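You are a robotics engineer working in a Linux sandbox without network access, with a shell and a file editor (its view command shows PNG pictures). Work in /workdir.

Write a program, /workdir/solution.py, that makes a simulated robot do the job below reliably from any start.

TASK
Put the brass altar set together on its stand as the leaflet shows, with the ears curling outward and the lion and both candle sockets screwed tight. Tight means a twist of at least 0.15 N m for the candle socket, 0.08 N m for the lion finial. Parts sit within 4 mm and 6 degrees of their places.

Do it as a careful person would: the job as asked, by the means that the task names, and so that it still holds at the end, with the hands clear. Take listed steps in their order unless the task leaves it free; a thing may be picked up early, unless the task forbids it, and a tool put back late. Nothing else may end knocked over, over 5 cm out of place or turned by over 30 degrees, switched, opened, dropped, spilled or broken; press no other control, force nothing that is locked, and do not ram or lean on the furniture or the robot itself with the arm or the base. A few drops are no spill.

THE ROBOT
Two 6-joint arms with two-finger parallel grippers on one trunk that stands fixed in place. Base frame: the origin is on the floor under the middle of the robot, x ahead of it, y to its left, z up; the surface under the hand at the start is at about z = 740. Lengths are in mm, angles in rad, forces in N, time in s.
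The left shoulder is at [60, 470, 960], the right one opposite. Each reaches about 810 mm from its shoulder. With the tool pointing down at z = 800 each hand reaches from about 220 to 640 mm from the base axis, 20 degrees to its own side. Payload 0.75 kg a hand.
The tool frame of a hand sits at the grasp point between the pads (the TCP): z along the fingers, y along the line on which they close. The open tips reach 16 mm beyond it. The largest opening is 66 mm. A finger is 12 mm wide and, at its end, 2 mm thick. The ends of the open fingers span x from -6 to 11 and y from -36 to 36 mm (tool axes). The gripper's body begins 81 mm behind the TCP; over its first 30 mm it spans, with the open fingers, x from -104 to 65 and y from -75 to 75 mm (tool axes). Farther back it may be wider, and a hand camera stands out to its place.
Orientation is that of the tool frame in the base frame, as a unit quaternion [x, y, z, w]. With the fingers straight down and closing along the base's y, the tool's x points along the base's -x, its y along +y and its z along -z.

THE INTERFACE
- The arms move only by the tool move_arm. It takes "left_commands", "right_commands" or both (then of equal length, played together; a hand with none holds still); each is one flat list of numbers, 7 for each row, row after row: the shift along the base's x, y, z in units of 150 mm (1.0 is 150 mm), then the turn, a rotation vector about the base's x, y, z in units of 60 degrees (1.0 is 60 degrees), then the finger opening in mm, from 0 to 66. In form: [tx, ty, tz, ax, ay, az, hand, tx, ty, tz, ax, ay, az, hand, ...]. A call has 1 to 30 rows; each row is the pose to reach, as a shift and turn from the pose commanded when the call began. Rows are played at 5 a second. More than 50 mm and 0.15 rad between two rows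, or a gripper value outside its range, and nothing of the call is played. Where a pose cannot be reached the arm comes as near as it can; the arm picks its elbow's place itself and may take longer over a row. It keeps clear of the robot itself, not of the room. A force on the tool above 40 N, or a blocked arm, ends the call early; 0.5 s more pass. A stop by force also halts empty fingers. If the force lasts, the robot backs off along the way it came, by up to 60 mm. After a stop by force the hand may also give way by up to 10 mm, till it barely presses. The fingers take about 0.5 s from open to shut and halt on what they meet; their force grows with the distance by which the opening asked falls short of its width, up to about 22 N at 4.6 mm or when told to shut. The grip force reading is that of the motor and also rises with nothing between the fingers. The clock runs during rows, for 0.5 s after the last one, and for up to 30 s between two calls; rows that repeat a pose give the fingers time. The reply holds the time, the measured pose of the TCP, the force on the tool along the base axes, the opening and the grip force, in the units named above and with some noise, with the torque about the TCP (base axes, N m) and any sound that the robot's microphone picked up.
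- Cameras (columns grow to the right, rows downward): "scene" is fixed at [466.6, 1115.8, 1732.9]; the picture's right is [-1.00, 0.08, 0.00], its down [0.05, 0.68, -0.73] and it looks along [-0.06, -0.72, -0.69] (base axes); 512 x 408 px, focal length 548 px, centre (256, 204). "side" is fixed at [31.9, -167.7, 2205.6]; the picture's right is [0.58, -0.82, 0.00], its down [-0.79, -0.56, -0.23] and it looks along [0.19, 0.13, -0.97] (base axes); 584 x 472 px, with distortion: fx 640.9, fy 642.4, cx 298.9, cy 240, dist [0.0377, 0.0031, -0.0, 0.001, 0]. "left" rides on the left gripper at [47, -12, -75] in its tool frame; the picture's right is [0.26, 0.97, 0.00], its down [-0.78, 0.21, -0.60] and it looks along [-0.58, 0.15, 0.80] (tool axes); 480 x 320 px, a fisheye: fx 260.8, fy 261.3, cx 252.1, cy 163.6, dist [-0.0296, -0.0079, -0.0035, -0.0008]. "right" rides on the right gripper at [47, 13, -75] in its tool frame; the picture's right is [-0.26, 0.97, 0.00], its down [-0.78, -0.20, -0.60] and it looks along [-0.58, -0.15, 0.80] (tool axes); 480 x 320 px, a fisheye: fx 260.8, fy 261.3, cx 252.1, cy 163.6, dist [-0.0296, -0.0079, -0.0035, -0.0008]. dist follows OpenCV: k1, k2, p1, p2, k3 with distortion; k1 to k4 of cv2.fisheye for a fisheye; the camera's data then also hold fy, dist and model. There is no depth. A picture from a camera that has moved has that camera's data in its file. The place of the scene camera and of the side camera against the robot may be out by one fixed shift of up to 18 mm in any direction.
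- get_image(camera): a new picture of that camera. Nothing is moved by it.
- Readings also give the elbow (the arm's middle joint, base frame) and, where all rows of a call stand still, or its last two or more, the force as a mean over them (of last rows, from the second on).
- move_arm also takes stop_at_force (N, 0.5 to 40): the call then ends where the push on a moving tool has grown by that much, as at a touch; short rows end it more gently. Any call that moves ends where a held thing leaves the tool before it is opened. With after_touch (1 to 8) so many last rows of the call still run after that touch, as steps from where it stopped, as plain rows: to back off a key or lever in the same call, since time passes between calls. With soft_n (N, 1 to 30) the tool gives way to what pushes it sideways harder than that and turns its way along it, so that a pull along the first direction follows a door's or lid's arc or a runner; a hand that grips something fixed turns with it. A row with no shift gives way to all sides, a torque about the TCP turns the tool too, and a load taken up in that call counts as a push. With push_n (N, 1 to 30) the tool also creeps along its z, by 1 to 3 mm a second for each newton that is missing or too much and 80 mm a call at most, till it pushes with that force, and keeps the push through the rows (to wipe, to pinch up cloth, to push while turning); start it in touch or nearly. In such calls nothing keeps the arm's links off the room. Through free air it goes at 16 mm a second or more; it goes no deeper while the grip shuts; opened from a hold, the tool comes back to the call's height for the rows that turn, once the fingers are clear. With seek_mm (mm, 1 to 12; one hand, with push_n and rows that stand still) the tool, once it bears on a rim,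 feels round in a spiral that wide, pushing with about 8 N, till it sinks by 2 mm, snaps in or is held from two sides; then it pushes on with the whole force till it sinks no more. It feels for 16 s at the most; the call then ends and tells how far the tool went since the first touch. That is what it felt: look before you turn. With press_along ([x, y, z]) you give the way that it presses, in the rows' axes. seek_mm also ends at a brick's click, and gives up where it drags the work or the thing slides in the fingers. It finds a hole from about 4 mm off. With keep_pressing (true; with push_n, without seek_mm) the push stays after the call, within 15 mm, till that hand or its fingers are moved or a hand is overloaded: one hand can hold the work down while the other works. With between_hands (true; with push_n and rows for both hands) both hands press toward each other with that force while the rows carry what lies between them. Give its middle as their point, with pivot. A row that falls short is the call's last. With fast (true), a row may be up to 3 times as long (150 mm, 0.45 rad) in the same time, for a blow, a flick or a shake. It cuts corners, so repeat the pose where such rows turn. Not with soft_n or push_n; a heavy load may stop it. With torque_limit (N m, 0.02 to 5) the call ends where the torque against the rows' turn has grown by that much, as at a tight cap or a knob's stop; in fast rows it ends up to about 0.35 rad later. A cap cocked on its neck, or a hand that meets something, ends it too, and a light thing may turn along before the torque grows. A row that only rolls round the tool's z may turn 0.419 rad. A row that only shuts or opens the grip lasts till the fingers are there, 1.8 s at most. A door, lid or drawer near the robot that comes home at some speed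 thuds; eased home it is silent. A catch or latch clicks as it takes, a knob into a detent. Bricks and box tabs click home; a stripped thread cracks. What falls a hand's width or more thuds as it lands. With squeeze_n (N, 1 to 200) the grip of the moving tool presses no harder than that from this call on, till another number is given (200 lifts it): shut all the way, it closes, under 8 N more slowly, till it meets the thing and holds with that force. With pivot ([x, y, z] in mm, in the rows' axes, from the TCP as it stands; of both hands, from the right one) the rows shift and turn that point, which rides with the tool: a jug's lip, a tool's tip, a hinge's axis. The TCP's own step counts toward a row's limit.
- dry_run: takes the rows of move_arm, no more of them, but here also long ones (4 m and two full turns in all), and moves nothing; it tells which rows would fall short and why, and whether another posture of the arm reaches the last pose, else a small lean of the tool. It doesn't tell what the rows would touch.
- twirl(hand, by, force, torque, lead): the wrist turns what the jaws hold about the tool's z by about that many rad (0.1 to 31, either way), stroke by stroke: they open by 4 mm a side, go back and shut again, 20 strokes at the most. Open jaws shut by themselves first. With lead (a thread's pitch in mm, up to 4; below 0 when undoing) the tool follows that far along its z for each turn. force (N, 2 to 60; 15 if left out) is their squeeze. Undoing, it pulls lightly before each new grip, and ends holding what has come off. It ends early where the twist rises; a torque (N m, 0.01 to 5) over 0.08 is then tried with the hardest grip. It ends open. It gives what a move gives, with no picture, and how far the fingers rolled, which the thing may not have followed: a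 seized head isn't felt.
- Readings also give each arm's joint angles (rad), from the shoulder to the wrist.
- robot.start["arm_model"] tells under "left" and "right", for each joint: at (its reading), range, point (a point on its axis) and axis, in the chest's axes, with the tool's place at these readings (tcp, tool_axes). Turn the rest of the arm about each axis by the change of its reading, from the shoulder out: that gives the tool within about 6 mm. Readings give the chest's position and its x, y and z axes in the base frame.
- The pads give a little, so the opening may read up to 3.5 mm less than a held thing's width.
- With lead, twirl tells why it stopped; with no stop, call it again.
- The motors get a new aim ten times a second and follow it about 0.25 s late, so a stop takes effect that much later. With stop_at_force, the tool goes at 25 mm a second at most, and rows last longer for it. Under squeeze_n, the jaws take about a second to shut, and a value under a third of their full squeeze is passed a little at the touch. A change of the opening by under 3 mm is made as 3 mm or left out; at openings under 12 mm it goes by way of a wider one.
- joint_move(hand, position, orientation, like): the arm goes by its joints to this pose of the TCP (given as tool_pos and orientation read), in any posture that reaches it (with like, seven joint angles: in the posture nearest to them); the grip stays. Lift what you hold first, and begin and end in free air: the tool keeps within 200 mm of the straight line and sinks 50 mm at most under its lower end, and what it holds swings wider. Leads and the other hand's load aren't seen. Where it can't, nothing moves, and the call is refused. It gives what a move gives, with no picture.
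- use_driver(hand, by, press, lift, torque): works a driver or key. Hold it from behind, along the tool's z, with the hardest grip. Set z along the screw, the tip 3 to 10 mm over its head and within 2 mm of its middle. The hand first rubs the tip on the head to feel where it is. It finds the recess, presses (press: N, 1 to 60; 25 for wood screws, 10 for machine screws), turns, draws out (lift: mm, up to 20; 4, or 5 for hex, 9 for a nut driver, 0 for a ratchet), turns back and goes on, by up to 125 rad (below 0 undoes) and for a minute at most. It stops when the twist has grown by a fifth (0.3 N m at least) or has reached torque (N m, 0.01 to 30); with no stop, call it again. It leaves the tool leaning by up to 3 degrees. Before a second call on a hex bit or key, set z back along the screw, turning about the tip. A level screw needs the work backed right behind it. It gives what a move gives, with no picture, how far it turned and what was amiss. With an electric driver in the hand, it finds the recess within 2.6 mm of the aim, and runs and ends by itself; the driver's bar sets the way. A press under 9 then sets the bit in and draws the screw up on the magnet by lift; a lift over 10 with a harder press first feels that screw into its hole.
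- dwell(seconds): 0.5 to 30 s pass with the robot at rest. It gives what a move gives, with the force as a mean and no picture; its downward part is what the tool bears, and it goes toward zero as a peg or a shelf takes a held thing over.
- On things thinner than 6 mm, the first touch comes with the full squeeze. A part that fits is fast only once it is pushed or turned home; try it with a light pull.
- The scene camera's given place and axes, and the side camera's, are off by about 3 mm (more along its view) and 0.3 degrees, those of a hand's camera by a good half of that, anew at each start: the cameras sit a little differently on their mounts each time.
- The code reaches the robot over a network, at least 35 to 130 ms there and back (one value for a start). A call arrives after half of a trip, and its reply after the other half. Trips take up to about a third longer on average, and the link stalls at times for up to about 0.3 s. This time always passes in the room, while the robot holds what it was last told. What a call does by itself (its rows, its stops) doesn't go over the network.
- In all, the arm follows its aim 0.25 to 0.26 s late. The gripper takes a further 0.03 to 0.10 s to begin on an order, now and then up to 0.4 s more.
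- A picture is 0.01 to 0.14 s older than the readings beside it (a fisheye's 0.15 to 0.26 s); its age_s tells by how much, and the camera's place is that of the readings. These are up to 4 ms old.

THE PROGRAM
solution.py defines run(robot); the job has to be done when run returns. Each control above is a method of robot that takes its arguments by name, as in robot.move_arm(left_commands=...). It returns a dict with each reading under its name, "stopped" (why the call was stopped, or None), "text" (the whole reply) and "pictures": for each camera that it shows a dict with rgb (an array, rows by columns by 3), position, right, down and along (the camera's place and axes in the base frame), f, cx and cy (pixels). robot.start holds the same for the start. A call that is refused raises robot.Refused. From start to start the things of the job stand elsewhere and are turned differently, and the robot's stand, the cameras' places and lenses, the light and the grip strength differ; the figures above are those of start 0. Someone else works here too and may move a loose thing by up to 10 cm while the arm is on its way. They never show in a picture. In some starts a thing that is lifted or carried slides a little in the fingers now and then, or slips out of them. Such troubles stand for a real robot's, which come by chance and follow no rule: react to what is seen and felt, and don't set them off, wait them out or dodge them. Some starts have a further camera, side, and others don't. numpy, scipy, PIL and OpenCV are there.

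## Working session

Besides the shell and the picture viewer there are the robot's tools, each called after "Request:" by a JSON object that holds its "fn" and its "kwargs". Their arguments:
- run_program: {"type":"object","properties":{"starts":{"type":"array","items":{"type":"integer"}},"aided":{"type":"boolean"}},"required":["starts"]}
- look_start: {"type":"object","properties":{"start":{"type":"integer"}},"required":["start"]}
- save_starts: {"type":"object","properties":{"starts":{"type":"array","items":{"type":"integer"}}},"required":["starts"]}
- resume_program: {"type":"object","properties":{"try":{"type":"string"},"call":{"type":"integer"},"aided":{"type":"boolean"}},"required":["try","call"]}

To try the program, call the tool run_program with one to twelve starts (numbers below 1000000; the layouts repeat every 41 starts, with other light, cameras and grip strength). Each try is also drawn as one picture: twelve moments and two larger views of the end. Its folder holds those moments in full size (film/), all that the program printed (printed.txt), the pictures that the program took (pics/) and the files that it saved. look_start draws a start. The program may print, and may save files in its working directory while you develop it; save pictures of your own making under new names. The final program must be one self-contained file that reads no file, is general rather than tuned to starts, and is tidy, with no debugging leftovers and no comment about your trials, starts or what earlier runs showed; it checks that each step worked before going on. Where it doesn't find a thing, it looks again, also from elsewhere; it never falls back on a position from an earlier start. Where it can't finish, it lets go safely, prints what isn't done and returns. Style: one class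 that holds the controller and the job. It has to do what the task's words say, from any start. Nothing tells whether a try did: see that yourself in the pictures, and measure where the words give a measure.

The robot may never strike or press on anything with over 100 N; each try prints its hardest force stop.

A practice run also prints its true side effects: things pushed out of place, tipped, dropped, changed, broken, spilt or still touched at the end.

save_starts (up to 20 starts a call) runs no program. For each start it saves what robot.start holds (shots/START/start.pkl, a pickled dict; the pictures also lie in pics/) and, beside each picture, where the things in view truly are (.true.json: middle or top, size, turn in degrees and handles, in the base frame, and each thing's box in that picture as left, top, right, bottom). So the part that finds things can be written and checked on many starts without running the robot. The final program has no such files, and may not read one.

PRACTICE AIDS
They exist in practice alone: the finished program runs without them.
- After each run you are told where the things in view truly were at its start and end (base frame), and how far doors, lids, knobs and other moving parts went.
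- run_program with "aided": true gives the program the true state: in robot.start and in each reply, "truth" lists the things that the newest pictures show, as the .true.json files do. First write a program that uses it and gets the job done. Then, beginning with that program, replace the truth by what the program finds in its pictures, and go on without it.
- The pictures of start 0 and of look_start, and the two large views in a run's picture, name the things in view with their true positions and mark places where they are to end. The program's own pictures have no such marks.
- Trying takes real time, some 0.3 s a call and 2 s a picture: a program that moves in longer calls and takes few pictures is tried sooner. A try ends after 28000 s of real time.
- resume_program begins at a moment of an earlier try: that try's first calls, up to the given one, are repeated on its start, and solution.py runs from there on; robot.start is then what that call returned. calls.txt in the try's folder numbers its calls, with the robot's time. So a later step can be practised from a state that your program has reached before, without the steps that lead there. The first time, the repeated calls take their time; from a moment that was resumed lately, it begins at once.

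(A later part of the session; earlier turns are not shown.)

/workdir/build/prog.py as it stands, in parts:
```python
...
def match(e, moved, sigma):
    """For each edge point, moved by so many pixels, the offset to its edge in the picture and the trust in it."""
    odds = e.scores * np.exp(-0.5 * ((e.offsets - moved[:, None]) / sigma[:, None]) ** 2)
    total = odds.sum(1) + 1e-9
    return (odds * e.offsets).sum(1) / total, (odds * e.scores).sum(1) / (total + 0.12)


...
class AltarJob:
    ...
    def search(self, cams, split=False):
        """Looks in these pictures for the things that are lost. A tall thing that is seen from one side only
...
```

Request:
{"fn": "run_program", "kwargs": {"starts": [0,1,2,3,8,11,13,15,19,21], "aided": true}}

```text
start 0: the program ran to its end; ended at 2525 s after 1238 calls; force stops 0; side effects: none; picture: runs/024_start0/film.png
truly, at the start (base frame, mm): altar stand middle [383.0, 108.0, 755.0], turned -93.0 degrees; candlestick foot middle [516.0, 155.0, 822.0], turned -164.0 degrees; brass baluster middle [475.0, 551.0, 763.0], turned -94.0 degrees; wax catcher middle [236.0, 242.0, 753.0], turned -87.0 degrees; brass sleeve middle [242.0, 366.0, 760.0], turned 134.0 degrees; altar candle middle [271.0, -137.0, 781.0], turned -97.0 degrees; candlestick foot middle [543.0, -234.0, 822.0], turned -110.0 degrees; brass baluster middle [364.0, -246.0, 763.0], turned -94.0 degrees; wax catcher middle [398.0, -394.0, 753.0], turned 104.0 degrees; brass sleeve middle [565.0, -66.0, 760.0], turned -100.0 degrees; altar candle middle [252.0, -296.0, 781.0], turned -97.0 degrees; brass incense burner middle [414.0, 415.0, 791.0], turned -179.0 degrees; burner ear middle [264.0, -196.0, 787.0], turned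 -97.0 degrees; burner ear middle [257.0, -252.0, 787.0], turned -97.0 degrees; burner lid middle [428.0, -152.0, 761.0], turned 36.0 degrees; candle socket middle [248.0, 129.0, 756.0], turned 30.0 degrees
truly, at the end (base frame, mm): altar stand middle [383.0, 108.0, 755.0], turned -93.0 degrees; candlestick foot middle [392.0, 247.0, 846.0], turned 75.0 degrees; brass baluster middle [392.0, 247.0, 829.0], turned 155.0 degrees; wax catcher middle [392.0, 247.0, 865.0], turned 154.0 degrees; brass sleeve middle [392.0, 247.0, 898.0], turned -4.0 degrees; altar candle middle [391.0, 247.0, 969.0], turned -63.0 degrees; candlestick foot middle [375.0, -30.0, 846.0], turned -43.0 degrees; brass baluster middle [375.0, -30.0, 829.0], turned 73.0 degrees; wax catcher middle [375.0, -30.0, 865.0], turned -106.0 degrees; brass sleeve middle [375.0, -30.0, 898.0], turned -35.0 degrees; altar candle middle [375.0, -30.0, 969.0], turned -152.0 degrees; brass incense burner middle [383.0, 107.0, 815.0], turned 86.0 degrees; burner ear middle [389.0, 179.0, 865.0], turned 86.0 degrees; burner ear middle [378.0, 36.0, 865.0], turned -94.0 degrees; burner lid middle [383.0, 106.0, 881.0], turned 83.0 degrees; candle socket middle [392.0, 247.0, 934.0], turned -86.0 degrees
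Setback: the socket doesn't get tight.
The altar set is together.
wall 5264 in calls 4977

start 1: the program ran to its end; ended at 441 s after 193 calls; force stops 1, the hardest at 40 N; side effects: none; picture: runs/024_start1/film.png
truly, at the start (base frame, mm): altar stand middle [558.0, 25.0, 755.0], turned -90.0 degrees; candlestick foot middle [553.0, 356.0, 822.0], turned 122.0 degrees; brass baluster middle [783.0, 369.0, 763.0], turned 18.0 degrees; wax catcher middle [406.0, 424.0, 753.0], turned -49.0 degrees; brass sleeve middle [471.0, 193.0, 760.0], turned 179.0 degrees; altar candle middle [412.0, -246.0, 781.0], turned -98.0 degrees; candlestick foot middle [720.0, -70.0, 822.0], turned 2.0 degrees; brass baluster middle [590.0, -485.0, 763.0], turned -171.0 degrees; wax catcher middle [598.0, -294.0, 753.0], turned -83.0 degrees; brass sleeve middle [376.0, 181.0, 760.0], turned 62.0 degrees; altar candle middle [391.0, -405.0, 781.0], turned -98.0 degrees; brass incense burner middle [716.0, 132.0, 791.0], turned 19.0 degrees; burner ear middle [404.0, -305.0, 787.0], turned -98.0 degrees; burner ear middle [397.0, -361.0, 787.0], turned -98.0 degrees; burner lid middle [710.0, -362.0, 761.0], turned 136.0 degrees; candle socket middle [427.0, 267.0, 756.0], turned -153.0 degrees
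truly, at the end (base frame, mm): altar stand middle [522.0, -68.0, 755.0], turned -84.0 degrees; candlestick foot middle [553.0, 356.0, 822.0], turned 122.0 degrees; brass baluster middle [783.0, 369.0, 763.0], turned 18.0 degrees; wax catcher middle [406.0, 424.0, 753.0], turned -49.0 degrees; brass sleeve middle [463.0, 190.0, 760.0], turned 166.0 degrees; altar candle middle [412.0, -246.0, 781.0], turned -98.0 degrees; candlestick foot middle [653.0, -203.0, 822.0], turned 0.0 degrees; brass baluster middle [590.0, -485.0, 763.0], turned -171.0 degrees; wax catcher middle [598.0, -294.0, 753.0], turned -83.0 degrees; brass sleeve middle [376.0, 181.0, 760.0], turned 62.0 degrees; altar candle middle [391.0, -405.0, 781.0], turned -98.0 degrees; brass incense burner middle [536.0, 500.0, 791.0], turned -56.0 degrees; burner ear middle [404.0, -305.0, 787.0], turned -98.0 degrees; burner ear middle [397.0, -361.0, 787.0], turned -98.0 degrees; burner lid middle [710.0, -362.0, 761.0], turned 136.0 degrees; candle socket middle [427.0, 267.0, 756.0], turned -153.0 degrees
Setback: no hand can bring the burner to its place.
Setback: row 27 steps farther than a row can; nothing moved.
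Setback: the burner doesn't go in.
Setback: the burner doesn't go in.
Setback: the left arm was stopped on its way.
Not done: burner, ear, ear, lid, lion, foot, foot, baluster, baluster, catcher, catcher, sleeve, sleeve, socket, socket, candle, candle.
wall 783 in calls 572

start 2: the program ran to its end; ended at 2131 s after 1015 calls; force stops 0; side effects: none; picture: runs/024_start2/film.png
truly, at the start (base frame, mm): altar stand middle [406.0, 88.0, 755.0], turned -89.0 degrees; candlestick foot middle [566.0, 314.0, 822.0], turned 172.0 degrees; brass baluster middle [358.0, 430.0, 763.0], turned -96.0 degrees; wax catcher middle [259.0, 292.0, 753.0], turned -81.0 degrees; brass sleeve middle [271.0, 469.0, 760.0], turned -118.0 degrees; altar candle middle [251.0, -77.0, 781.0], turned -88.0 degrees; candlestick foot middle [535.0, 57.0, 822.0], turned 125.0 degrees; brass baluster middle [294.0, -357.0, 763.0], turned -96.0 degrees; wax catcher middle [447.0, -285.0, 753.0], turned 169.0 degrees; brass sleeve middle [305.0, 116.0, 760.0], turned 127.0 degrees; altar candle middle [256.0, -237.0, 781.0], turned -88.0 degrees; brass incense burner middle [506.0, 480.0, 791.0], turned -31.0 degrees; burner ear middle [253.0, -136.0, 787.0], turned -88.0 degrees; burner ear middle [254.0, -192.0, 787.0], turned -88.0 degrees; burner lid middle [377.0, -173.0, 761.0], turned 73.0 degrees; candle socket middle [227.0, 161.0, 756.0], turned 120.0 degrees
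truly, at the end (base frame, mm): altar stand middle [406.0, 88.0, 755.0], turned -89.0 degrees; candlestick foot middle [404.0, 228.0, 846.0], turned -126.0 degrees; brass baluster middle [404.0, 228.0, 829.0], turned 7.0 degrees; wax catcher middle [404.0, 227.0, 865.0], turned -20.0 degrees; brass sleeve middle [404.0, 228.0, 898.0], turned -87.0 degrees; altar candle middle [404.0, 228.0, 969.0], turned -60.0 degrees; candlestick foot middle [410.0, -51.0, 846.0], turned 146.0 degrees; brass baluster middle [410.0, -51.0, 829.0], turned 137.0 degrees; wax catcher middle [410.0, -51.0, 865.0], turned 118.0 degrees; brass sleeve middle [409.0, -50.0, 898.0], turned 86.0 degrees; altar candle middle [410.0, -50.0, 969.0], turned -134.0 degrees; brass incense burner middle [406.0, 89.0, 815.0], turned -90.0 degrees; burner ear middle [406.0, 160.0, 865.0], turned 90.0 degrees; burner ear middle [405.0, 17.0, 865.0], turned -90.0 degrees; burner lid middle [406.0, 90.0, 881.0], turned 87.0 degrees; candle socket middle [404.0, 228.0, 934.0], turned -62.0 degrees
Setback: the burner slipped out of the fingers.
The altar set is together.
wall 4354 in calls 4078

start 3: the program ran to its end; ended at 2230 s after 1058 calls; force stops 0; side effects: none; picture: runs/024_start3/film.png
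truly, at the start (base frame, mm): altar stand middle [391.0, 124.0, 755.0], turned -90.0 degrees; candlestick foot middle [449.0, 523.0, 822.0], turned -131.0 degrees; brass baluster middle [275.0, 294.0, 763.0], turned -126.0 degrees; wax catcher middle [226.0, 431.0, 753.0], turned 99.0 degrees; brass sleeve middle [415.0, 425.0, 760.0], turned -19.0 degrees; altar candle middle [250.0, -133.0, 781.0], turned -92.0 degrees; candlestick foot middle [423.0, -255.0, 822.0], turned 21.0 degrees; brass baluster middle [569.0, 48.0, 763.0], turned -13.0 degrees; wax catcher middle [414.0, -435.0, 753.0], turned -74.0 degrees; brass sleeve middle [333.0, -296.0, 760.0], turned 116.0 degrees; altar candle middle [245.0, -293.0, 781.0], turned -92.0 degrees; brass incense burner middle [549.0, 302.0, 791.0], turned -132.0 degrees; burner ear middle [248.0, -192.0, 787.0], turned -92.0 degrees; burner ear middle [246.0, -248.0, 787.0], turned -92.0 degrees; burner lid middle [523.0, -332.0, 761.0], turned -80.0 degrees; candle socket middle [254.0, 99.0, 756.0], turned 55.0 degrees
truly, at the end (base frame, mm): altar stand middle [391.0, 124.0, 755.0], turned -90.0 degrees; candlestick foot middle [391.0, 263.0, 846.0], turned -88.0 degrees; brass baluster middle [394.0, -16.0, 829.0], turned -40.0 degrees; wax catcher middle [390.0, 263.0, 865.0], turned -113.0 degrees; brass sleeve middle [390.0, 263.0, 898.0], turned 67.0 degrees; altar candle middle [391.0, 262.0, 970.0], turned -46.0 degrees; candlestick foot middle [393.0, -16.0, 846.0], turned 34.0 degrees; brass baluster middle [390.0, 263.0, 829.0], turned 67.0 degrees; wax catcher middle [393.0, -16.0, 865.0], turned -92.0 degrees; brass sleeve middle [394.0, -16.0, 898.0], turned 65.0 degrees; altar candle middle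 [393.0, -15.0, 971.0], turned -150.0 degrees; brass incense burner middle [391.0, 124.0, 815.0], turned 89.0 degrees; burner ear middle [393.0, 195.0, 865.0], turned 89.0 degrees; burner ear middle [390.0, 52.0, 865.0], turned -91.0 degrees; burner lid middle [391.0, 125.0, 881.0], turned 86.0 degrees; candle socket middle [391.0, 263.0, 934.0], turned -127.0 degrees
Setback: the lid is no longer where it was.
The altar set is together.
wall 4675 in calls 4383

start 8: the program ran to its end; ended at 827 s after 420 calls; force stops 0; side effects: lu ear0 is still touched; picture: runs/024_start8/film.png
truly, at the start (base frame, mm): altar stand middle [500.0, 22.0, 755.0], turned -90.0 degrees; candlestick foot middle [458.0, 322.0, 822.0], turned 180.0 degrees; brass baluster middle [633.0, 210.0, 763.0], turned 54.0 degrees; wax catcher middle [331.0, 285.0, 753.0], turned -76.0 degrees; brass sleeve middle [372.0, 429.0, 760.0], turned 142.0 degrees; altar candle middle [374.0, -143.0, 781.0], turned -101.0 degrees; candlestick foot middle [591.0, -296.0, 822.0], turned -74.0 degrees; brass baluster middle [662.0, -178.0, 763.0], turned 70.0 degrees; wax catcher middle [529.0, -436.0, 753.0], turned 3.0 degrees; brass sleeve middle [440.0, -322.0, 760.0], turned 59.0 degrees; altar candle middle [345.0, -300.0, 781.0], turned -101.0 degrees; brass incense burner middle [665.0, 458.0, 791.0], turned 69.0 degrees; burner ear middle [363.0, -201.0, 787.0], turned -101.0 degrees; burner ear middle [353.0, -256.0, 787.0], turned -101.0 degrees; burner lid middle [479.0, -247.0, 761.0], turned -12.0 degrees; candle socket middle [339.0, 188.0, 756.0], turned -104.0 degrees
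truly, at the end (base frame, mm): altar stand middle [503.0, 19.0, 755.0], turned -91.0 degrees; candlestick foot middle [458.0, 322.0, 822.0], turned 180.0 degrees; brass baluster middle [633.0, 210.0, 763.0], turned 54.0 degrees; wax catcher middle [331.0, 285.0, 753.0], turned -76.0 degrees; brass sleeve middle [372.0, 429.0, 760.0], turned 142.0 degrees; altar candle middle [374.0, -143.0, 781.0], turned -101.0 degrees; candlestick foot middle [591.0, -296.0, 822.0], turned -74.0 degrees; brass baluster middle [662.0, -178.0, 763.0], turned 70.0 degrees; wax catcher middle [529.0, -436.0, 753.0], turned 3.0 degrees; brass sleeve middle [440.0, -322.0, 760.0], turned 59.0 degrees; altar candle middle [345.0, -300.0, 781.0], turned -100.0 degrees; brass incense burner middle [504.0, 18.0, 815.0], turned -91.0 degrees; burner ear middle [504.0, 88.0, 912.0], turned 90.0 degrees; burner ear middle [503.0, -53.0, 865.0], turned -91.0 degrees; burner lid middle [479.0, -247.0, 761.0], turned -12.0 degrees; candle socket middle [339.0, 188.0, 756.0], turned -104.0 degrees
Setback: the ear doesn't go in.
Setback: the ear doesn't go in.
Setback: the ear doesn't go in.
Setback: the ear doesn't go in.
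Setback: no hand can bring the ear to its place.
Setback: no hand can bring the ear to its place.
Setback: no hand can bring the ear to its place.
Not done: ear, lid, lion, foot, foot, baluster, baluster, catcher, catcher, sleeve, sleeve, socket, socket, candle, candle.
wall 1390 in calls 1122

start 11: the program ran to its end; ended at 3430 s after 1968 calls; force stops 0; side effects: none; picture: runs/024_start11/film.png
truly, at the start (base frame, mm): altar stand middle [569.0, 294.0, 755.0], turned 93.0 degrees; candlestick foot middle [372.0, 355.0, 822.0], turned -50.0 degrees; brass baluster middle [352.0, 561.0, 763.0], turned -94.0 degrees; wax catcher middle [343.0, 474.0, 753.0], turned -96.0 degrees; brass sleeve middle [305.0, 273.0, 760.0], turned 80.0 degrees; altar candle middle [304.0, 23.0, 781.0], turned -85.0 degrees; candlestick foot middle [568.0, 38.0, 822.0], turned -109.0 degrees; brass baluster middle [527.0, -72.0, 763.0], turned -158.0 degrees; wax catcher middle [505.0, -308.0, 753.0], turned -178.0 degrees; brass sleeve middle [454.0, 123.0, 760.0], turned 146.0 degrees; altar candle middle [317.0, -137.0, 781.0], turned -85.0 degrees; brass incense burner middle [515.0, 584.0, 791.0], turned -58.0 degrees; burner ear middle [308.0, -36.0, 787.0], turned -85.0 degrees; burner ear middle [313.0, -92.0, 787.0], turned -85.0 degrees; burner lid middle [375.0, 200.0, 761.0], turned 92.0 degrees; candle socket middle [447.0, 45.0, 756.0], turned 8.0 degrees
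truly, at the end (base frame, mm): altar stand middle [570.0, 294.0, 755.0], turned 93.0 degrees; candlestick foot middle [562.0, 431.0, 846.0], turned -172.0 degrees; brass baluster middle [561.0, 431.0, 829.0], turned -102.0 degrees; wax catcher middle [561.0, 431.0, 865.0], turned 109.0 degrees; brass sleeve middle [561.0, 431.0, 898.0], turned 15.0 degrees; altar candle middle [303.0, 23.0, 781.0], turned -85.0 degrees; candlestick foot middle [577.0, 156.0, 846.0], turned 24.0 degrees; brass baluster middle [577.0, 155.0, 829.0], turned -9.0 degrees; wax catcher middle [577.0, 156.0, 865.0], turned 2.0 degrees; brass sleeve middle [577.0, 155.0, 898.0], turned -174.0 degrees; altar candle middle [316.0, -136.0, 781.0], turned -85.0 degrees; brass incense burner middle [570.0, 294.0, 815.0], turned -88.0 degrees; burner ear middle [568.0, 365.0, 865.0], turned 92.0 degrees; burner ear middle [572.0, 223.0, 865.0], turned -88.0 degrees; burner lid middle [570.0, 295.0, 881.0], turned 89.0 degrees; candle socket middle [577.0, 156.0, 934.0], turned 88.0 degrees
Setback: the socket doesn't get tight.
Setback: the socket doesn't get tight.
k()
    ~~~~~~~~^^
  File "solution.py", line 2043, in work
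    mishaps += not self.attempt(self.step)
                   ~~~~~~~~~~~~^^^^^^^^^^^
  File "solution.py", line 2025, in attempt
    action()
    ~~~~~~^^
  File "solution.py", line 2003, in step
    self.mark(kind)  # dev
    ~~~~~~~~~^^^^^^
  File "solution.py", line 2107, in mark
    if time.time() - BEGUN > WALL and tag != 'end': raise TimeoutError
                                                    ^^^^^^^^^^^^^^^^^^
TimeoutError

wall 8402 in calls 8112

start 13: the program ran to its end; ended at 3502 s after 1916 calls; force stops 0; side effects: none; picture: runs/024_start13/film.png
truly, at the start (base frame, mm): altar stand middle [417.0, 34.0, 755.0], turned -91.0 degrees; candlestick foot middle [283.0, 461.0, 822.0], turned 39.0 degrees; brass baluster middle [217.0, 366.0, 763.0], turned -80.0 degrees; wax catcher middle [257.0, 220.0, 753.0], turned -177.0 degrees; brass sleeve middle [505.0, 275.0, 760.0], turned -127.0 degrees; altar candle middle [248.0, -195.0, 781.0], turned -99.0 degrees; candlestick foot middle [542.0, -88.0, 822.0], turned -60.0 degrees; brass baluster middle [551.0, -229.0, 763.0], turned -36.0 degrees; wax catcher middle [431.0, -265.0, 753.0], turned 20.0 degrees; brass sleeve middle [249.0, -100.0, 760.0], turned -99.0 degrees; altar candle middle [223.0, -353.0, 781.0], turned -99.0 degrees; brass incense burner middle [619.0, 106.0, 791.0], turned -98.0 degrees; burner ear middle [238.0, -254.0, 787.0], turned -99.0 degrees; burner ear middle [230.0, -309.0, 787.0], turned -99.0 degrees; burner lid middle [544.0, -314.0, 761.0], turned -173.0 degrees; candle socket middle [267.0, 140.0, 756.0], turned -133.0 degrees
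truly, at the end (base frame, mm): altar stand middle [416.0, 34.0, 755.0], turned -91.0 degrees; candlestick foot middle [419.0, 174.0, 846.0], turned -149.0 degrees; brass baluster middle [419.0, 174.0, 829.0], turned -130.0 degrees; wax catcher middle [419.0, 174.0, 865.0], turned 128.0 degrees; brass sleeve middle [419.0, 174.0, 898.0], turned 73.0 degrees; altar candle middle [247.0, -193.0, 781.0], turned -99.0 degrees; candlestick foot middle [414.0, -102.0, 846.0], turned -61.0 degrees; brass baluster middle [414.0, -102.0, 829.0], turned -51.0 degrees; wax catcher middle [414.0, -102.0, 865.0], turned 29.0 degrees; brass sleeve middle [414.0, -102.0, 898.0], turned 150.0 degrees; altar candle middle [221.0, -351.0, 781.0], turned -99.0 degrees; brass incense burner middle [416.0, 35.0, 815.0], turned -93.0 degrees; burner ear middle [420.0, 106.0, 865.0], turned 87.0 degrees; burner ear middle [412.0, -37.0, 865.0], turned -93.0 degrees; burner lid middle [416.0, 36.0, 881.0], turned -95.0 degrees; candle socket middle [419.0, 174.0, 934.0], turned 89.0 degrees
Setback: the socket doesn't get tight.
Setback: the socket doesn't get tight.
k()
    ~~~~~~~~^^
  File "solution.py", line 2043, in work
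    mishaps += not self.attempt(self.step)
                   ~~~~~~~~~~~~^^^^^^^^^^^
  File "solution.py", line 2025, in attempt
    action()
    ~~~~~~^^
  File "solution.py", line 2003, in step
    self.mark(kind)  # dev
    ~~~~~~~~~^^^^^^
  File "solution.py", line 2107, in mark
    if time.time() - BEGUN > WALL and tag != 'end': raise TimeoutError
                                                    ^^^^^^^^^^^^^^^^^^
TimeoutError

wall 8576 in calls 8289

start 15: the program ran to its end; ended at 3783 s after 2183 calls; force stops 0; side effects: none; picture: runs/024_start15/film.png
truly, at the start (base frame, mm): altar stand middle [565.0, 100.0, 755.0], turned -90.0 degrees; candlestick foot middle [714.0, 146.0, 822.0], turned 5.0 degrees; brass baluster middle [390.0, 436.0, 763.0], turned -12.0 degrees; wax catcher middle [522.0, 415.0, 753.0], turned -14.0 degrees; brass sleeve middle [384.0, 319.0, 760.0], turned 161.0 degrees; altar candle middle [400.0, -112.0, 781.0], turned -94.0 degrees; candlestick foot middle [689.0, -29.0, 822.0], turned 70.0 degrees; brass baluster middle [654.0, -156.0, 763.0], turned 67.0 degrees; wax catcher middle [676.0, -338.0, 753.0], turned 73.0 degrees; brass sleeve middle [422.0, 107.0, 760.0], turned 21.0 degrees; altar candle middle [388.0, -271.0, 781.0], turned -94.0 degrees; brass incense burner middle [672.0, 454.0, 791.0], turned -90.0 degrees; burner ear middle [395.0, -171.0, 787.0], turned -94.0 degrees; burner ear middle [391.0, -226.0, 787.0], turned -94.0 degrees; burner lid middle [568.0, -181.0, 761.0], turned -63.0 degrees; candle socket middle [452.0, -28.0, 756.0], turned 113.0 degrees
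truly, at the end (base frame, mm): altar stand middle [566.0, 100.0, 755.0], turned -90.0 degrees; candlestick foot middle [568.0, 238.0, 846.0], turned 40.0 degrees; brass baluster middle [568.0, 239.0, 829.0], turned 178.0 degrees; wax catcher middle [568.0, 239.0, 865.0], turned 66.0 degrees; brass sleeve middle [568.0, 239.0, 898.0], turned -48.0 degrees; altar candle middle [399.0, -111.0, 781.0], turned -94.0 degrees; candlestick foot middle [566.0, -38.0, 846.0], turned 99.0 degrees; brass baluster middle [567.0, -37.0, 829.0], turned 50.0 degrees; wax catcher middle [566.0, -37.0, 865.0], turned 63.0 degrees; brass sleeve middle [566.0, -38.0, 898.0], turned 35.0 degrees; altar candle middle [388.0, -271.0, 781.0], turned -94.0 degrees; brass incense burner middle [566.0, 99.0, 815.0], turned 89.0 degrees; burner ear middle [565.0, 27.0, 865.0], turned -91.0 degrees; burner ear middle [568.0, 170.0, 865.0], turned 89.0 degrees; burner lid middle [567.0, 98.0, 881.0], turned -93.0 degrees; candle socket middle [452.0, -28.0, 756.0], turned 113.0 degrees
Setback: the socket doesn't get tight.
Setback: the socket doesn't get tight.
Setback: the socket doesn't get tight.
k()
    ~~~~~~~~^^
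  File "solution.py", line 2043, in work
    mishaps += not self.attempt(self.step)
                   ~~~~~~~~~~~~^^^^^^^^^^^
  File "solution.py", line 2025, in attempt
    action()
    ~~~~~~^^
  File "solution.py", line 2003, in step
    self.mark(kind)  # dev
    ~~~~~~~~~^^^^^^
  File "solution.py", line 2107, in mark
    if time.time() - BEGUN > WALL and tag != 'end': raise TimeoutError
                                                    ^^^^^^^^^^^^^^^^^^
TimeoutError

wall 9194 in calls 8916

start 19: the program ran to its end; ended at 2071 s after 942 calls; force stops 0; side effects: none; picture: runs/024_start19/film.png
truly, at the start (base frame, mm): altar stand middle [415.0, 50.0, 755.0], turned -90.0 degrees; candlestick foot middle [588.0, 35.0, 822.0], turned -6.0 degrees; brass baluster middle [244.0, 511.0, 763.0], turned 40.0 degrees; wax catcher middle [266.0, 247.0, 753.0], turned -87.0 degrees; brass sleeve middle [342.0, 394.0, 760.0], turned 4.0 degrees; altar candle middle [227.0, -97.0, 781.0], turned -84.0 degrees; candlestick foot middle [562.0, -184.0, 822.0], turned 34.0 degrees; brass baluster middle [445.0, -203.0, 763.0], turned 152.0 degrees; wax catcher middle [325.0, -368.0, 753.0], turned 56.0 degrees; brass sleeve middle [317.0, -89.0, 760.0], turned -97.0 degrees; altar candle middle [244.0, -256.0, 781.0], turned -84.0 degrees; brass incense burner middle [562.0, 279.0, 791.0], turned -70.0 degrees; burner ear middle [233.0, -156.0, 787.0], turned -84.0 degrees; burner ear middle [239.0, -212.0, 787.0], turned -84.0 degrees; burner lid middle [471.0, -411.0, 761.0], turned 87.0 degrees; candle socket middle [295.0, 354.0, 756.0], turned 174.0 degrees
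truly, at the end (base frame, mm): altar stand middle [415.0, 50.0, 755.0], turned -90.0 degrees; candlestick foot middle [415.0, 187.0, 846.0], turned 89.0 degrees; brass baluster middle [415.0, 188.0, 829.0], turned -122.0 degrees; wax catcher middle [414.0, 188.0, 865.0], turned 66.0 degrees; brass sleeve middle [414.0, 188.0, 898.0], turned 158.0 degrees; altar candle middle [414.0, 187.0, 969.0], turned 29.0 degrees; candlestick foot middle [414.0, -87.0, 846.0], turned 97.0 degrees; brass baluster middle [414.0, -87.0, 829.0], turned -127.0 degrees; wax catcher middle [414.0, -87.0, 865.0], turned 145.0 degrees; brass sleeve middle [413.0, -87.0, 898.0], turned 144.0 degrees; altar candle middle [413.0, -87.0, 971.0], turned 30.0 degrees; brass incense burner middle [415.0, 50.0, 815.0], turned -92.0 degrees; burner ear middle [417.0, 122.0, 865.0], turned 88.0 degrees; burner ear middle [413.0, -21.0, 865.0], turned -92.0 degrees; burner lid middle [415.0, 51.0, 881.0], turned -94.0 degrees; candle socket middle [415.0, 187.0, 934.0], turned -51.0 degrees
The altar set is together.
wall 4298 in calls 4027

start 21: the program ran to its end; ended at 2215 s after 1055 calls; force stops 3, the hardest at 40 N; side effects: lu candle1 is still touched; picture: runs/024_start21/film.png
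truly, at the start (base frame, mm): altar stand middle [396.0, -9.0, 755.0], turned -91.0 degrees; candlestick foot middle [550.0, 90.0, 822.0], turned 137.0 degrees; brass baluster middle [316.0, 371.0, 763.0], turned 54.0 degrees; wax catcher middle [242.0, 219.0, 753.0], turned -101.0 degrees; brass sleeve middle [280.0, 90.0, 760.0], turned -115.0 degrees; altar candle middle [232.0, -241.0, 781.0], turned -83.0 degrees; candlestick foot middle [576.0, -409.0, 822.0], turned -143.0 degrees; brass baluster middle [506.0, -216.0, 763.0], turned -175.0 degrees; wax catcher middle [360.0, -439.0, 753.0], turned 14.0 degrees; brass sleeve middle [250.0, -11.0, 760.0], turned 9.0 degrees; altar candle middle [252.0, -399.0, 781.0], turned -83.0 degrees; brass incense burner middle [601.0, 396.0, 791.0], turned 44.0 degrees; burner ear middle [239.0, -299.0, 787.0], turned -83.0 degrees; burner ear middle [247.0, -355.0, 787.0], turned -83.0 degrees; burner lid middle [259.0, -117.0, 761.0], turned 31.0 degrees; candle socket middle [235.0, 33.0, 756.0], turned 178.0 degrees
truly, at the end (base frame, mm): altar stand middle [396.0, -9.0, 755.0], turned -91.0 degrees; candlestick foot middle [393.0, 119.0, 855.0], turned -22.0 degrees; brass baluster middle [392.0, 121.0, 838.0], turned -17.0 degrees; wax catcher middle [394.0, 118.0, 874.0], turned -172.0 degrees; brass sleeve middle [395.0, 114.0, 907.0], turned 175.0 degrees; altar candle middle [393.0, -147.0, 969.0], turned -77.0 degrees; candlestick foot middle [393.0, -147.0, 846.0], turned -149.0 degrees; brass baluster middle [394.0, -147.0, 829.0], turned 137.0 degrees; wax catcher middle [393.0, -147.0, 865.0], turned 32.0 degrees; brass sleeve middle [394.0, -147.0, 898.0], turned -118.0 degrees; altar candle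 middle [406.0, 107.0, 986.0], turned 101.0 degrees; brass incense burner middle [396.0, -9.0, 815.0], turned -92.0 degrees; burner ear middle [394.0, -80.0, 865.0], turned -92.0 degrees; burner ear middle [399.0, 62.0, 865.0], turned 88.0 degrees; burner lid middle [396.0, -8.0, 881.0], turned -95.0 degrees; candle socket middle [398.0, 111.0, 942.0], turned 120.0 degrees
Setback: the right hand was stopped short.
Setback: the right hand was stopped short.
Setback: the right hand was stopped short.
Setback: the right hand was stopped short.
Setback: the right arm was stopped on its way.
Setback: the right arm was stopped on its way.
Setback: the right arm was stopped on its way.
Not done: candle.
wall 4436 in calls 4148
```

```bash
cd /workdir
cat > dev/said.py <<'E'
import sys,re
tag,a,b=sys.argv[1],int(sys.argv[2]),int(sys.argv[3]); pat=sys.argv[4] if len(sys.argv)>4 else ''
for l in open(f'/workdir/runs/{tag}/said.txt'):
    m=re.match(r'\[(\d+)\]|== (\d+)',l)
    if m and a<=int(m.group(1) or m.group(2))<=b and re.search(pat,l): print(re.sub(r'\s+',' ',l).strip()[:170])
E
for s in 0 2 3 11 13 15 19 21; do echo "-- $s"; python dev/said.py 024_start$s 0 9999 'screw|tight|SETB' | grep -v "right arm\|right hand"; done
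```

```text
-- 0
[225] screw left pitch 0.0 span 325
[330] tight total 2226 off [ 0.26 -0.12 0.1 ] yaw -10
[582] screw right pitch 8.0 span 165
[828] SETBACK the socket doesn't get tight
[829] screw right pitch 0.0 span 325
[908] tight total 236 off [-1.91 -0.29 0.13] yaw -93
[944] screw left pitch 0.0 span 325
[1180] tight total 2011 off [ 0.49 -0.83 0.49] yaw 26
-- 2
[48] SETBACK the burner slipped out of the fingers
[247] screw left pitch 0.0 span 325
[335] tight total 2207 off [-0.04 -0.09 0.16] yaw -48
[588] screw left pitch 0.0 span 325
[817] tight total 1829 off [ 0.27 -0.07 0.32] yaw 121
[846] screw right pitch 15.0 span 150
[960] tight total 1560 off [-0.29 0.2 0.78] yaw -14
-- 3
[141] SETBACK the lid is no longer where it was
[221] screw left pitch 0.0 span 325
[313] tight total 2224 off [0.02 0.12 0.17] yaw -51
[588] screw left pitch 0.0 span 325
[870] tight total 2219 off [ 0.88 -0.41 0.1 ] yaw 106
[897] screw right pitch 25.0 span 150
[1006] tight total 1569 off [-0.53 -0.03 0.08] yaw 0
-- 11
[195] screw left pitch 15.0 span 200
[311] tight total 2230 off [-0.6 0.19 -0.28] yaw -15
[589] screw left pitch 0.0 span 325
[697] tight total 1582 off [ 1.58 -0.31 0.5 ] yaw 48
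[722] screw left pitch 25.0 span 100
[1171] SETBACK the socket doesn't get tight
[1172] screw left pitch 25.0 span 105
[1967] SETBACK the socket doesn't get tight
-- 13
[205] screw left pitch 15.0 span 160
[393] tight total 2181 off [-0.7 -0.07 0.26] yaw 41
[632] screw left pitch 0.0 span 325
[933] tight total 2123 off [0.44 0.06 0.61] yaw 15
[964] screw right pitch 0.0 span 325
[1280] SETBACK the socket doesn't get tight
[1281] screw right pitch 0.0 span 325
[1915] SETBACK the socket doesn't get tight
-- 15
[234] screw left pitch 35.0 span 110
[507] tight total 2057 off [ 0.46 -0.34 -0.52] yaw -2
[759] screw left pitch 25.0 span 150
[1234] SETBACK the socket doesn't get tight
[1235] screw left pitch 15.0 span 140
[1645] SETBACK the socket doesn't get tight
[1646] screw left pitch 15.0 span 140
[2182] SETBACK the socket doesn't get tight
-- 19
[203] screw left pitch 0.0 span 325
[294] tight total 2219 off [ 0.08 0.03 -0.13] yaw -21
[550] screw left pitch 0.0 span 325
[698] tight total 1689 off [ 1.08 -0.37 0.3 ] yaw 0
[731] screw right pitch 0.0 span 325
[883] tight total 1813 off [-0.01 0.4 0.42] yaw -105
-- 21
[210] screw right pitch 15.0 span 145
[464] tight total 2252 off [ 0.42 0.34 -0.08] yaw 84
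[718] screw left pitch 0.0 span 325
[845] tight total 1613 off [ 1.45 -0.75 0.2 ] yaw 104
[870] screw right pitch 0.0 span 325
[952] tight total 1537 off [ 0.72 -0.12 0.71] yaw 119
```

```bash
cd /workdir && cat > dev/strokes.py <<'E'
import sys,re
tag,a,b=sys.argv[1],int(sys.argv[2]),int(sys.argv[3]); row=[]
def flush():
    global row
    if row:
        k=max(1,len(row)//9); print('   ',len(row),'steps:',' '.join(f'{t}:{w}/{f:.0f}' for t,w,f,g,z in row[k-1::k][-10:]),'gap',row[-1][3],'z',row[0][4],row[-1][4])
    row=[]
for l in open(f'/workdir/runs/{tag}/said.txt'):
    m=re.match(r'\[(\d+)\]',l)
    if not m or not a<=int(m.group(1))<=b: continue
    t=re.search(r'turned (\S+) twist (\S+) F (\S+) gap (\S+) z (\S+)',l)
    if t: row.append((t[1],t[2],float(t[3]),t[4],t[5]))
    elif 'stroke' in l or 'tight' in l: flush(); print(re.sub(r'\s+',' ',l).strip()[:120])
flush()
E
python dev/strokes.py 024_start13 964 1281; python dev/strokes.py 024_start19 550 700; python dev/strokes.py 024_start3 897 1007 | tail -8
```

```text
    2 steps: 180:-0.0/4 325:-0.02/7 gap 26.2 z 30.3 29.6
[976] stroke off [0.06 0.33 3.48] yaw -45 total 325 proof 0.85
    2 steps: 180:-0.04/2 325:0.02/2 gap 26.2 z 30.1 29.4
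[986] stroke off [0.23 0.57 2.77] yaw -45 total 650 proof 0.85
    2 steps: 180:-0.03/4 325:-0.0/6 gap 26.2 z 30.8 29.4
[994] stroke off [0.08 0.66 1.96] yaw -45 total 975 proof 0.87
    2 steps: 180:-0.01/3 325:-0.01/8 gap 26.2 z 29.5 29.2
[1004] stroke off [0.21 0.61 1.09] yaw -45 total 1300 proof 0.85
    15 steps: 150:0.15/11 152:0.18/13 155:0.17/12 157:0.17/12 160:0.19/16 162:0.23/17 164:0.18/18 167:0.26/17 169:0.26/18 171:0.34/17 gap 25.9 z 30.4 28.3
[1025] stroke off [0.09 0.83 0.57] yaw -45 total 1471 proof 0.82
    9 steps: 3:0.07/0 6:0.16/2 9:0.13/5 12:0.05/7 15:0.12/10 18:0.11/6 21:0.17/14 24:0.22/11 27:0.19/12 gap 25.7 z 30.6 24.0
[1040] stroke off [0.34 0.92 0.62] yaw -45 total 1498 proof 0.87
    21 steps: 15:0.13/5 21:0.22/8 26:0.21/11 32:0.19/14 37:0.19/16 43:0.24/13 48:0.28/17 54:0.26/14 59:0.23/14 64:0.26/15 gap 26.2 z 29.8 28.6
[1068] stroke off [0.68 1.1 0.58] yaw -45 total 1565 proof 0.87
    7 steps: 3:0.15/2 6:0.19/3 10:0.03/10 12:0.17/11 15:0.12/12 18:0.14/10 22:0.12/11 gap 26.2 z 30.3 24.0
[1082] stroke off [0.88 1.07 0.58] yaw -45 total 1586 proof 0.82
    10 steps: 30:-0.21/0 32:0.08/3 35:0.14/4 37:0.17/4 40:0.24/6 42:0.19/9 45:0.19/12 48:0.15/11 51:0.2/14 54:0.12/15 gap 25.7 z 32.0 26.6
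[1099] stroke off [1.78 0.83 0.67] yaw -45 total 1640 proof 0.87
    8 steps: 41:-0.16/0 44:0.13/4 47:0.17/5 50:0.12/9 52:0.15/9 55:0.1/15 57:0.16/14 60:0.19/14 gap 25.2 z 29.4 24.4
[1114] stroke off [1.49 0.33 0.59] yaw -45 total 1700 proof 0.88
    10 steps: 19:-0.22/0 22:0.07/4 24:0.13/3 27:0.01/7 30:0.05/4 33:0.13/5 36:0.19/6 38:0.24/7 41:0.19/10 44:0.13/13 gap 25.7 z 28.8 23.4
[1131] stroke off [1.48 0.2 0.67] yaw -45 total 1744 proof 0.87
    13 steps: 17:0.13/1 19:0.05/4 22:0.02/5 24:0.13/6 27:0.08/7 29:0.13/8 32:0.12/14 34:0.13/11 36:0.2/12 39:0.03/16 gap 26.2 z 31.6 25.3
[1151] stroke off [ 1.34 -0.12 0.67] yaw -45 total 1783 proof 0.87
    15 steps: 22:0.15/10 25:0.24/12 28:0.23/15 30:0.27/14 33:0.2/16 36:0.12/18 38:0.17/16 41:0.28/19 43:0.31/17 45:0.33/20 gap 25.9 z 31.5 28.7
[1173] stroke off [ 1.07 -0.24 0.61] yaw -45 total 1828 proof 0.83
    14 steps: 15:0.12/8 18:0.19/5 20:0.22/11 23:0.26/8 26:0.19/10 28:0.2/9 31:0.23/10 34:0.18/11 37:0.19/14 40:0.08/13 gap 25.9 z 30.1 23.4
[1194] stroke off [0.63 0.12 0.55] yaw -45 total 1868 proof 0.81
    8 steps: 10:-0.17/0 12:0.13/3 15:0.16/6 18:0.13/5 20:0.14/9 23:0.12/10 25:0.13/13 28:0.05/12 gap 26.4 z 32.5 24.7
[1209] stroke off [0.32 0.26 0.51] yaw -45 total 1896 proof 0.86
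    11 steps: 12:0.13/4 15:0.07/7 18:0.12/5 20:0.15/11 23:0.19/9 26:0.19/10 28:0.13/14 31:0.18/13 34:0.15/13 36:0.1/13 gap 25.7 z 30.4 23.1
[1227] stroke off [0.33 0.3 0.59] yaw -45 total 1932 proof 0.83
    14 steps: 36:0.18/8 38:0.2/12 40:0.21/9 43:0.2/13 45:0.21/12 48:0.13/13 50:0.23/16 52:0.32/16 55:0.26/16 57:0.25/16 gap 26.2 z 30.2 28.3
[1248] stroke off [0.42 0.81 0.57] yaw -45 total 1989 proof 0.87
    15 steps: 139:0.15/6 141:0.12/4 144:0.2/11 147:0.19/14 149:0.16/9 152:0.21/15 154:0.21/12 157:0.29/14 160:0.28/14 162:0.26/14 gap 25.9 z 31.4 28.5
[1269] stroke off [1.22 0.67 0.28] yaw -45 total 2151 proof 0.81
    7 steps: 3:0.06/4 6:0.04/1 9:0.01/1 12:0.06/2 15:0.03/7 194:0.05/4 324:0.11/6 gap 25.9 z 30.2 26.0
[1280] SETBACK the socket doesn't get tight
    2 steps: 180:0.01/4 325:-0.06/6 gap 26.7 z 29.6 28.8
[564] stroke off [ 0.62 -0.43 3.17] yaw 0 total 325 proof 0.87
    2 steps: 180:-0.01/5 325:-0.02/6 gap 26.7 z 30.4 28.8
[573] stroke off [ 0.73 -0.29 2.38] yaw 0 total 650 proof 0.87
    2 steps: 180:-0.03/5 325:-0.02/5 gap 25.9 z 29.6 28.8
[582] stroke off [ 0.71 -0.34 1.48] yaw 0 total 975 proof 0.86
    2 steps: 180:0.03/6 325:0.01/6 gap 26.2 z 31.1 30.4
[592] stroke off [ 0.7 -0.29 0.74] yaw 0 total 1300 proof 0.87
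    14 steps: 163:0.18/10 166:0.16/11 169:0.18/14 171:0.21/16 173:0.25/15 176:0.12/14 178:0.23/17 181:0.36/17 183:0.29/17 185:0.32/17 gap 26.2 z 31.0 29.7
[613] stroke off [ 0.84 -0. 0.46] yaw 0 total 1485 proof 0.69
    20 steps: 6:0.11/4 13:0.17/7 18:0.16/10 25:0.15/14 31:0.13/12 37:0.18/14 43:0.21/14 49:0.2/14 54:0.31/16 60:0.28/19 gap 25.7 z 29.0 27.8
[640] stroke off [0.89 0.14 0.37] yaw 0 total 1545 proof 0.83
    11 steps: 7:0.12/6 10:0.1/6 13:0.1/10 17:0.1/8 20:0.14/9 23:0.12/10 26:0.14/12 29:0.08/13 32:0.14/11 36:0.14/14 gap 25.9 z 30.4 24.2
[658] stroke off [0.99 0.15 0.4 ] yaw 0 total 1580 proof 0.83
    13 steps: 55:0.2/7 57:0.25/10 59:0.22/11 61:0.22/12 63:0.23/14 66:0.2/12 67:0.19/14 70:0.29/13 71:0.33/14 73:0.25/15 gap 25.9 z 30.4 29.5
[678] stroke off [ 1.39 -0.14 0.38] yaw 0 total 1653 proof 0.76
    13 steps: 12:0.21/8 15:0.25/11 17:0.2/12 20:0.19/14 23:0.17/14 26:0.22/15 28:0.23/16 31:0.31/13 33:0.33/16 36:0.31/16 gap 25.9 z 30.2 28.1
[698] tight total 1689 off [ 1.08 -0.37 0.3 ] yaw 0
    3 steps: 141:-0.05/4 144:-0.07/5 147:0.06/6 gap 26.1 z 29.1 28.9
[964] stroke off [0.02 0.06 0.39] yaw 0 total 1350 proof 0.82
    1 steps: 150:0.07/3 gap 26.1 z 29.5 29.5
[971] stroke off [0.13 0.09 0. ] yaw 0 total 1500 proof 0.8
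    7 steps: 3:-0.05/-3 6:0.15/9 8:0.16/11 11:0.24/11 13:0.25/13 15:0.3/14 17:0.28/16 gap 25.7 z 29.0 28.3
[984] stroke off [ 0.39 -0.31 0.16] yaw 0 total 1520 proof 0.8
    16 steps: 23:0.22/13 26:0.19/15 29:0.23/17 32:0.21/17 35:0.26/18 38:0.29/17 41:0.22/16 44:0.24/16 47:0.24/16 50:0.27/16 gap 25.7 z 28.5 27.8
[1006] tight total 1569 off [-0.53 -0.03 0.08] yaw 0
```

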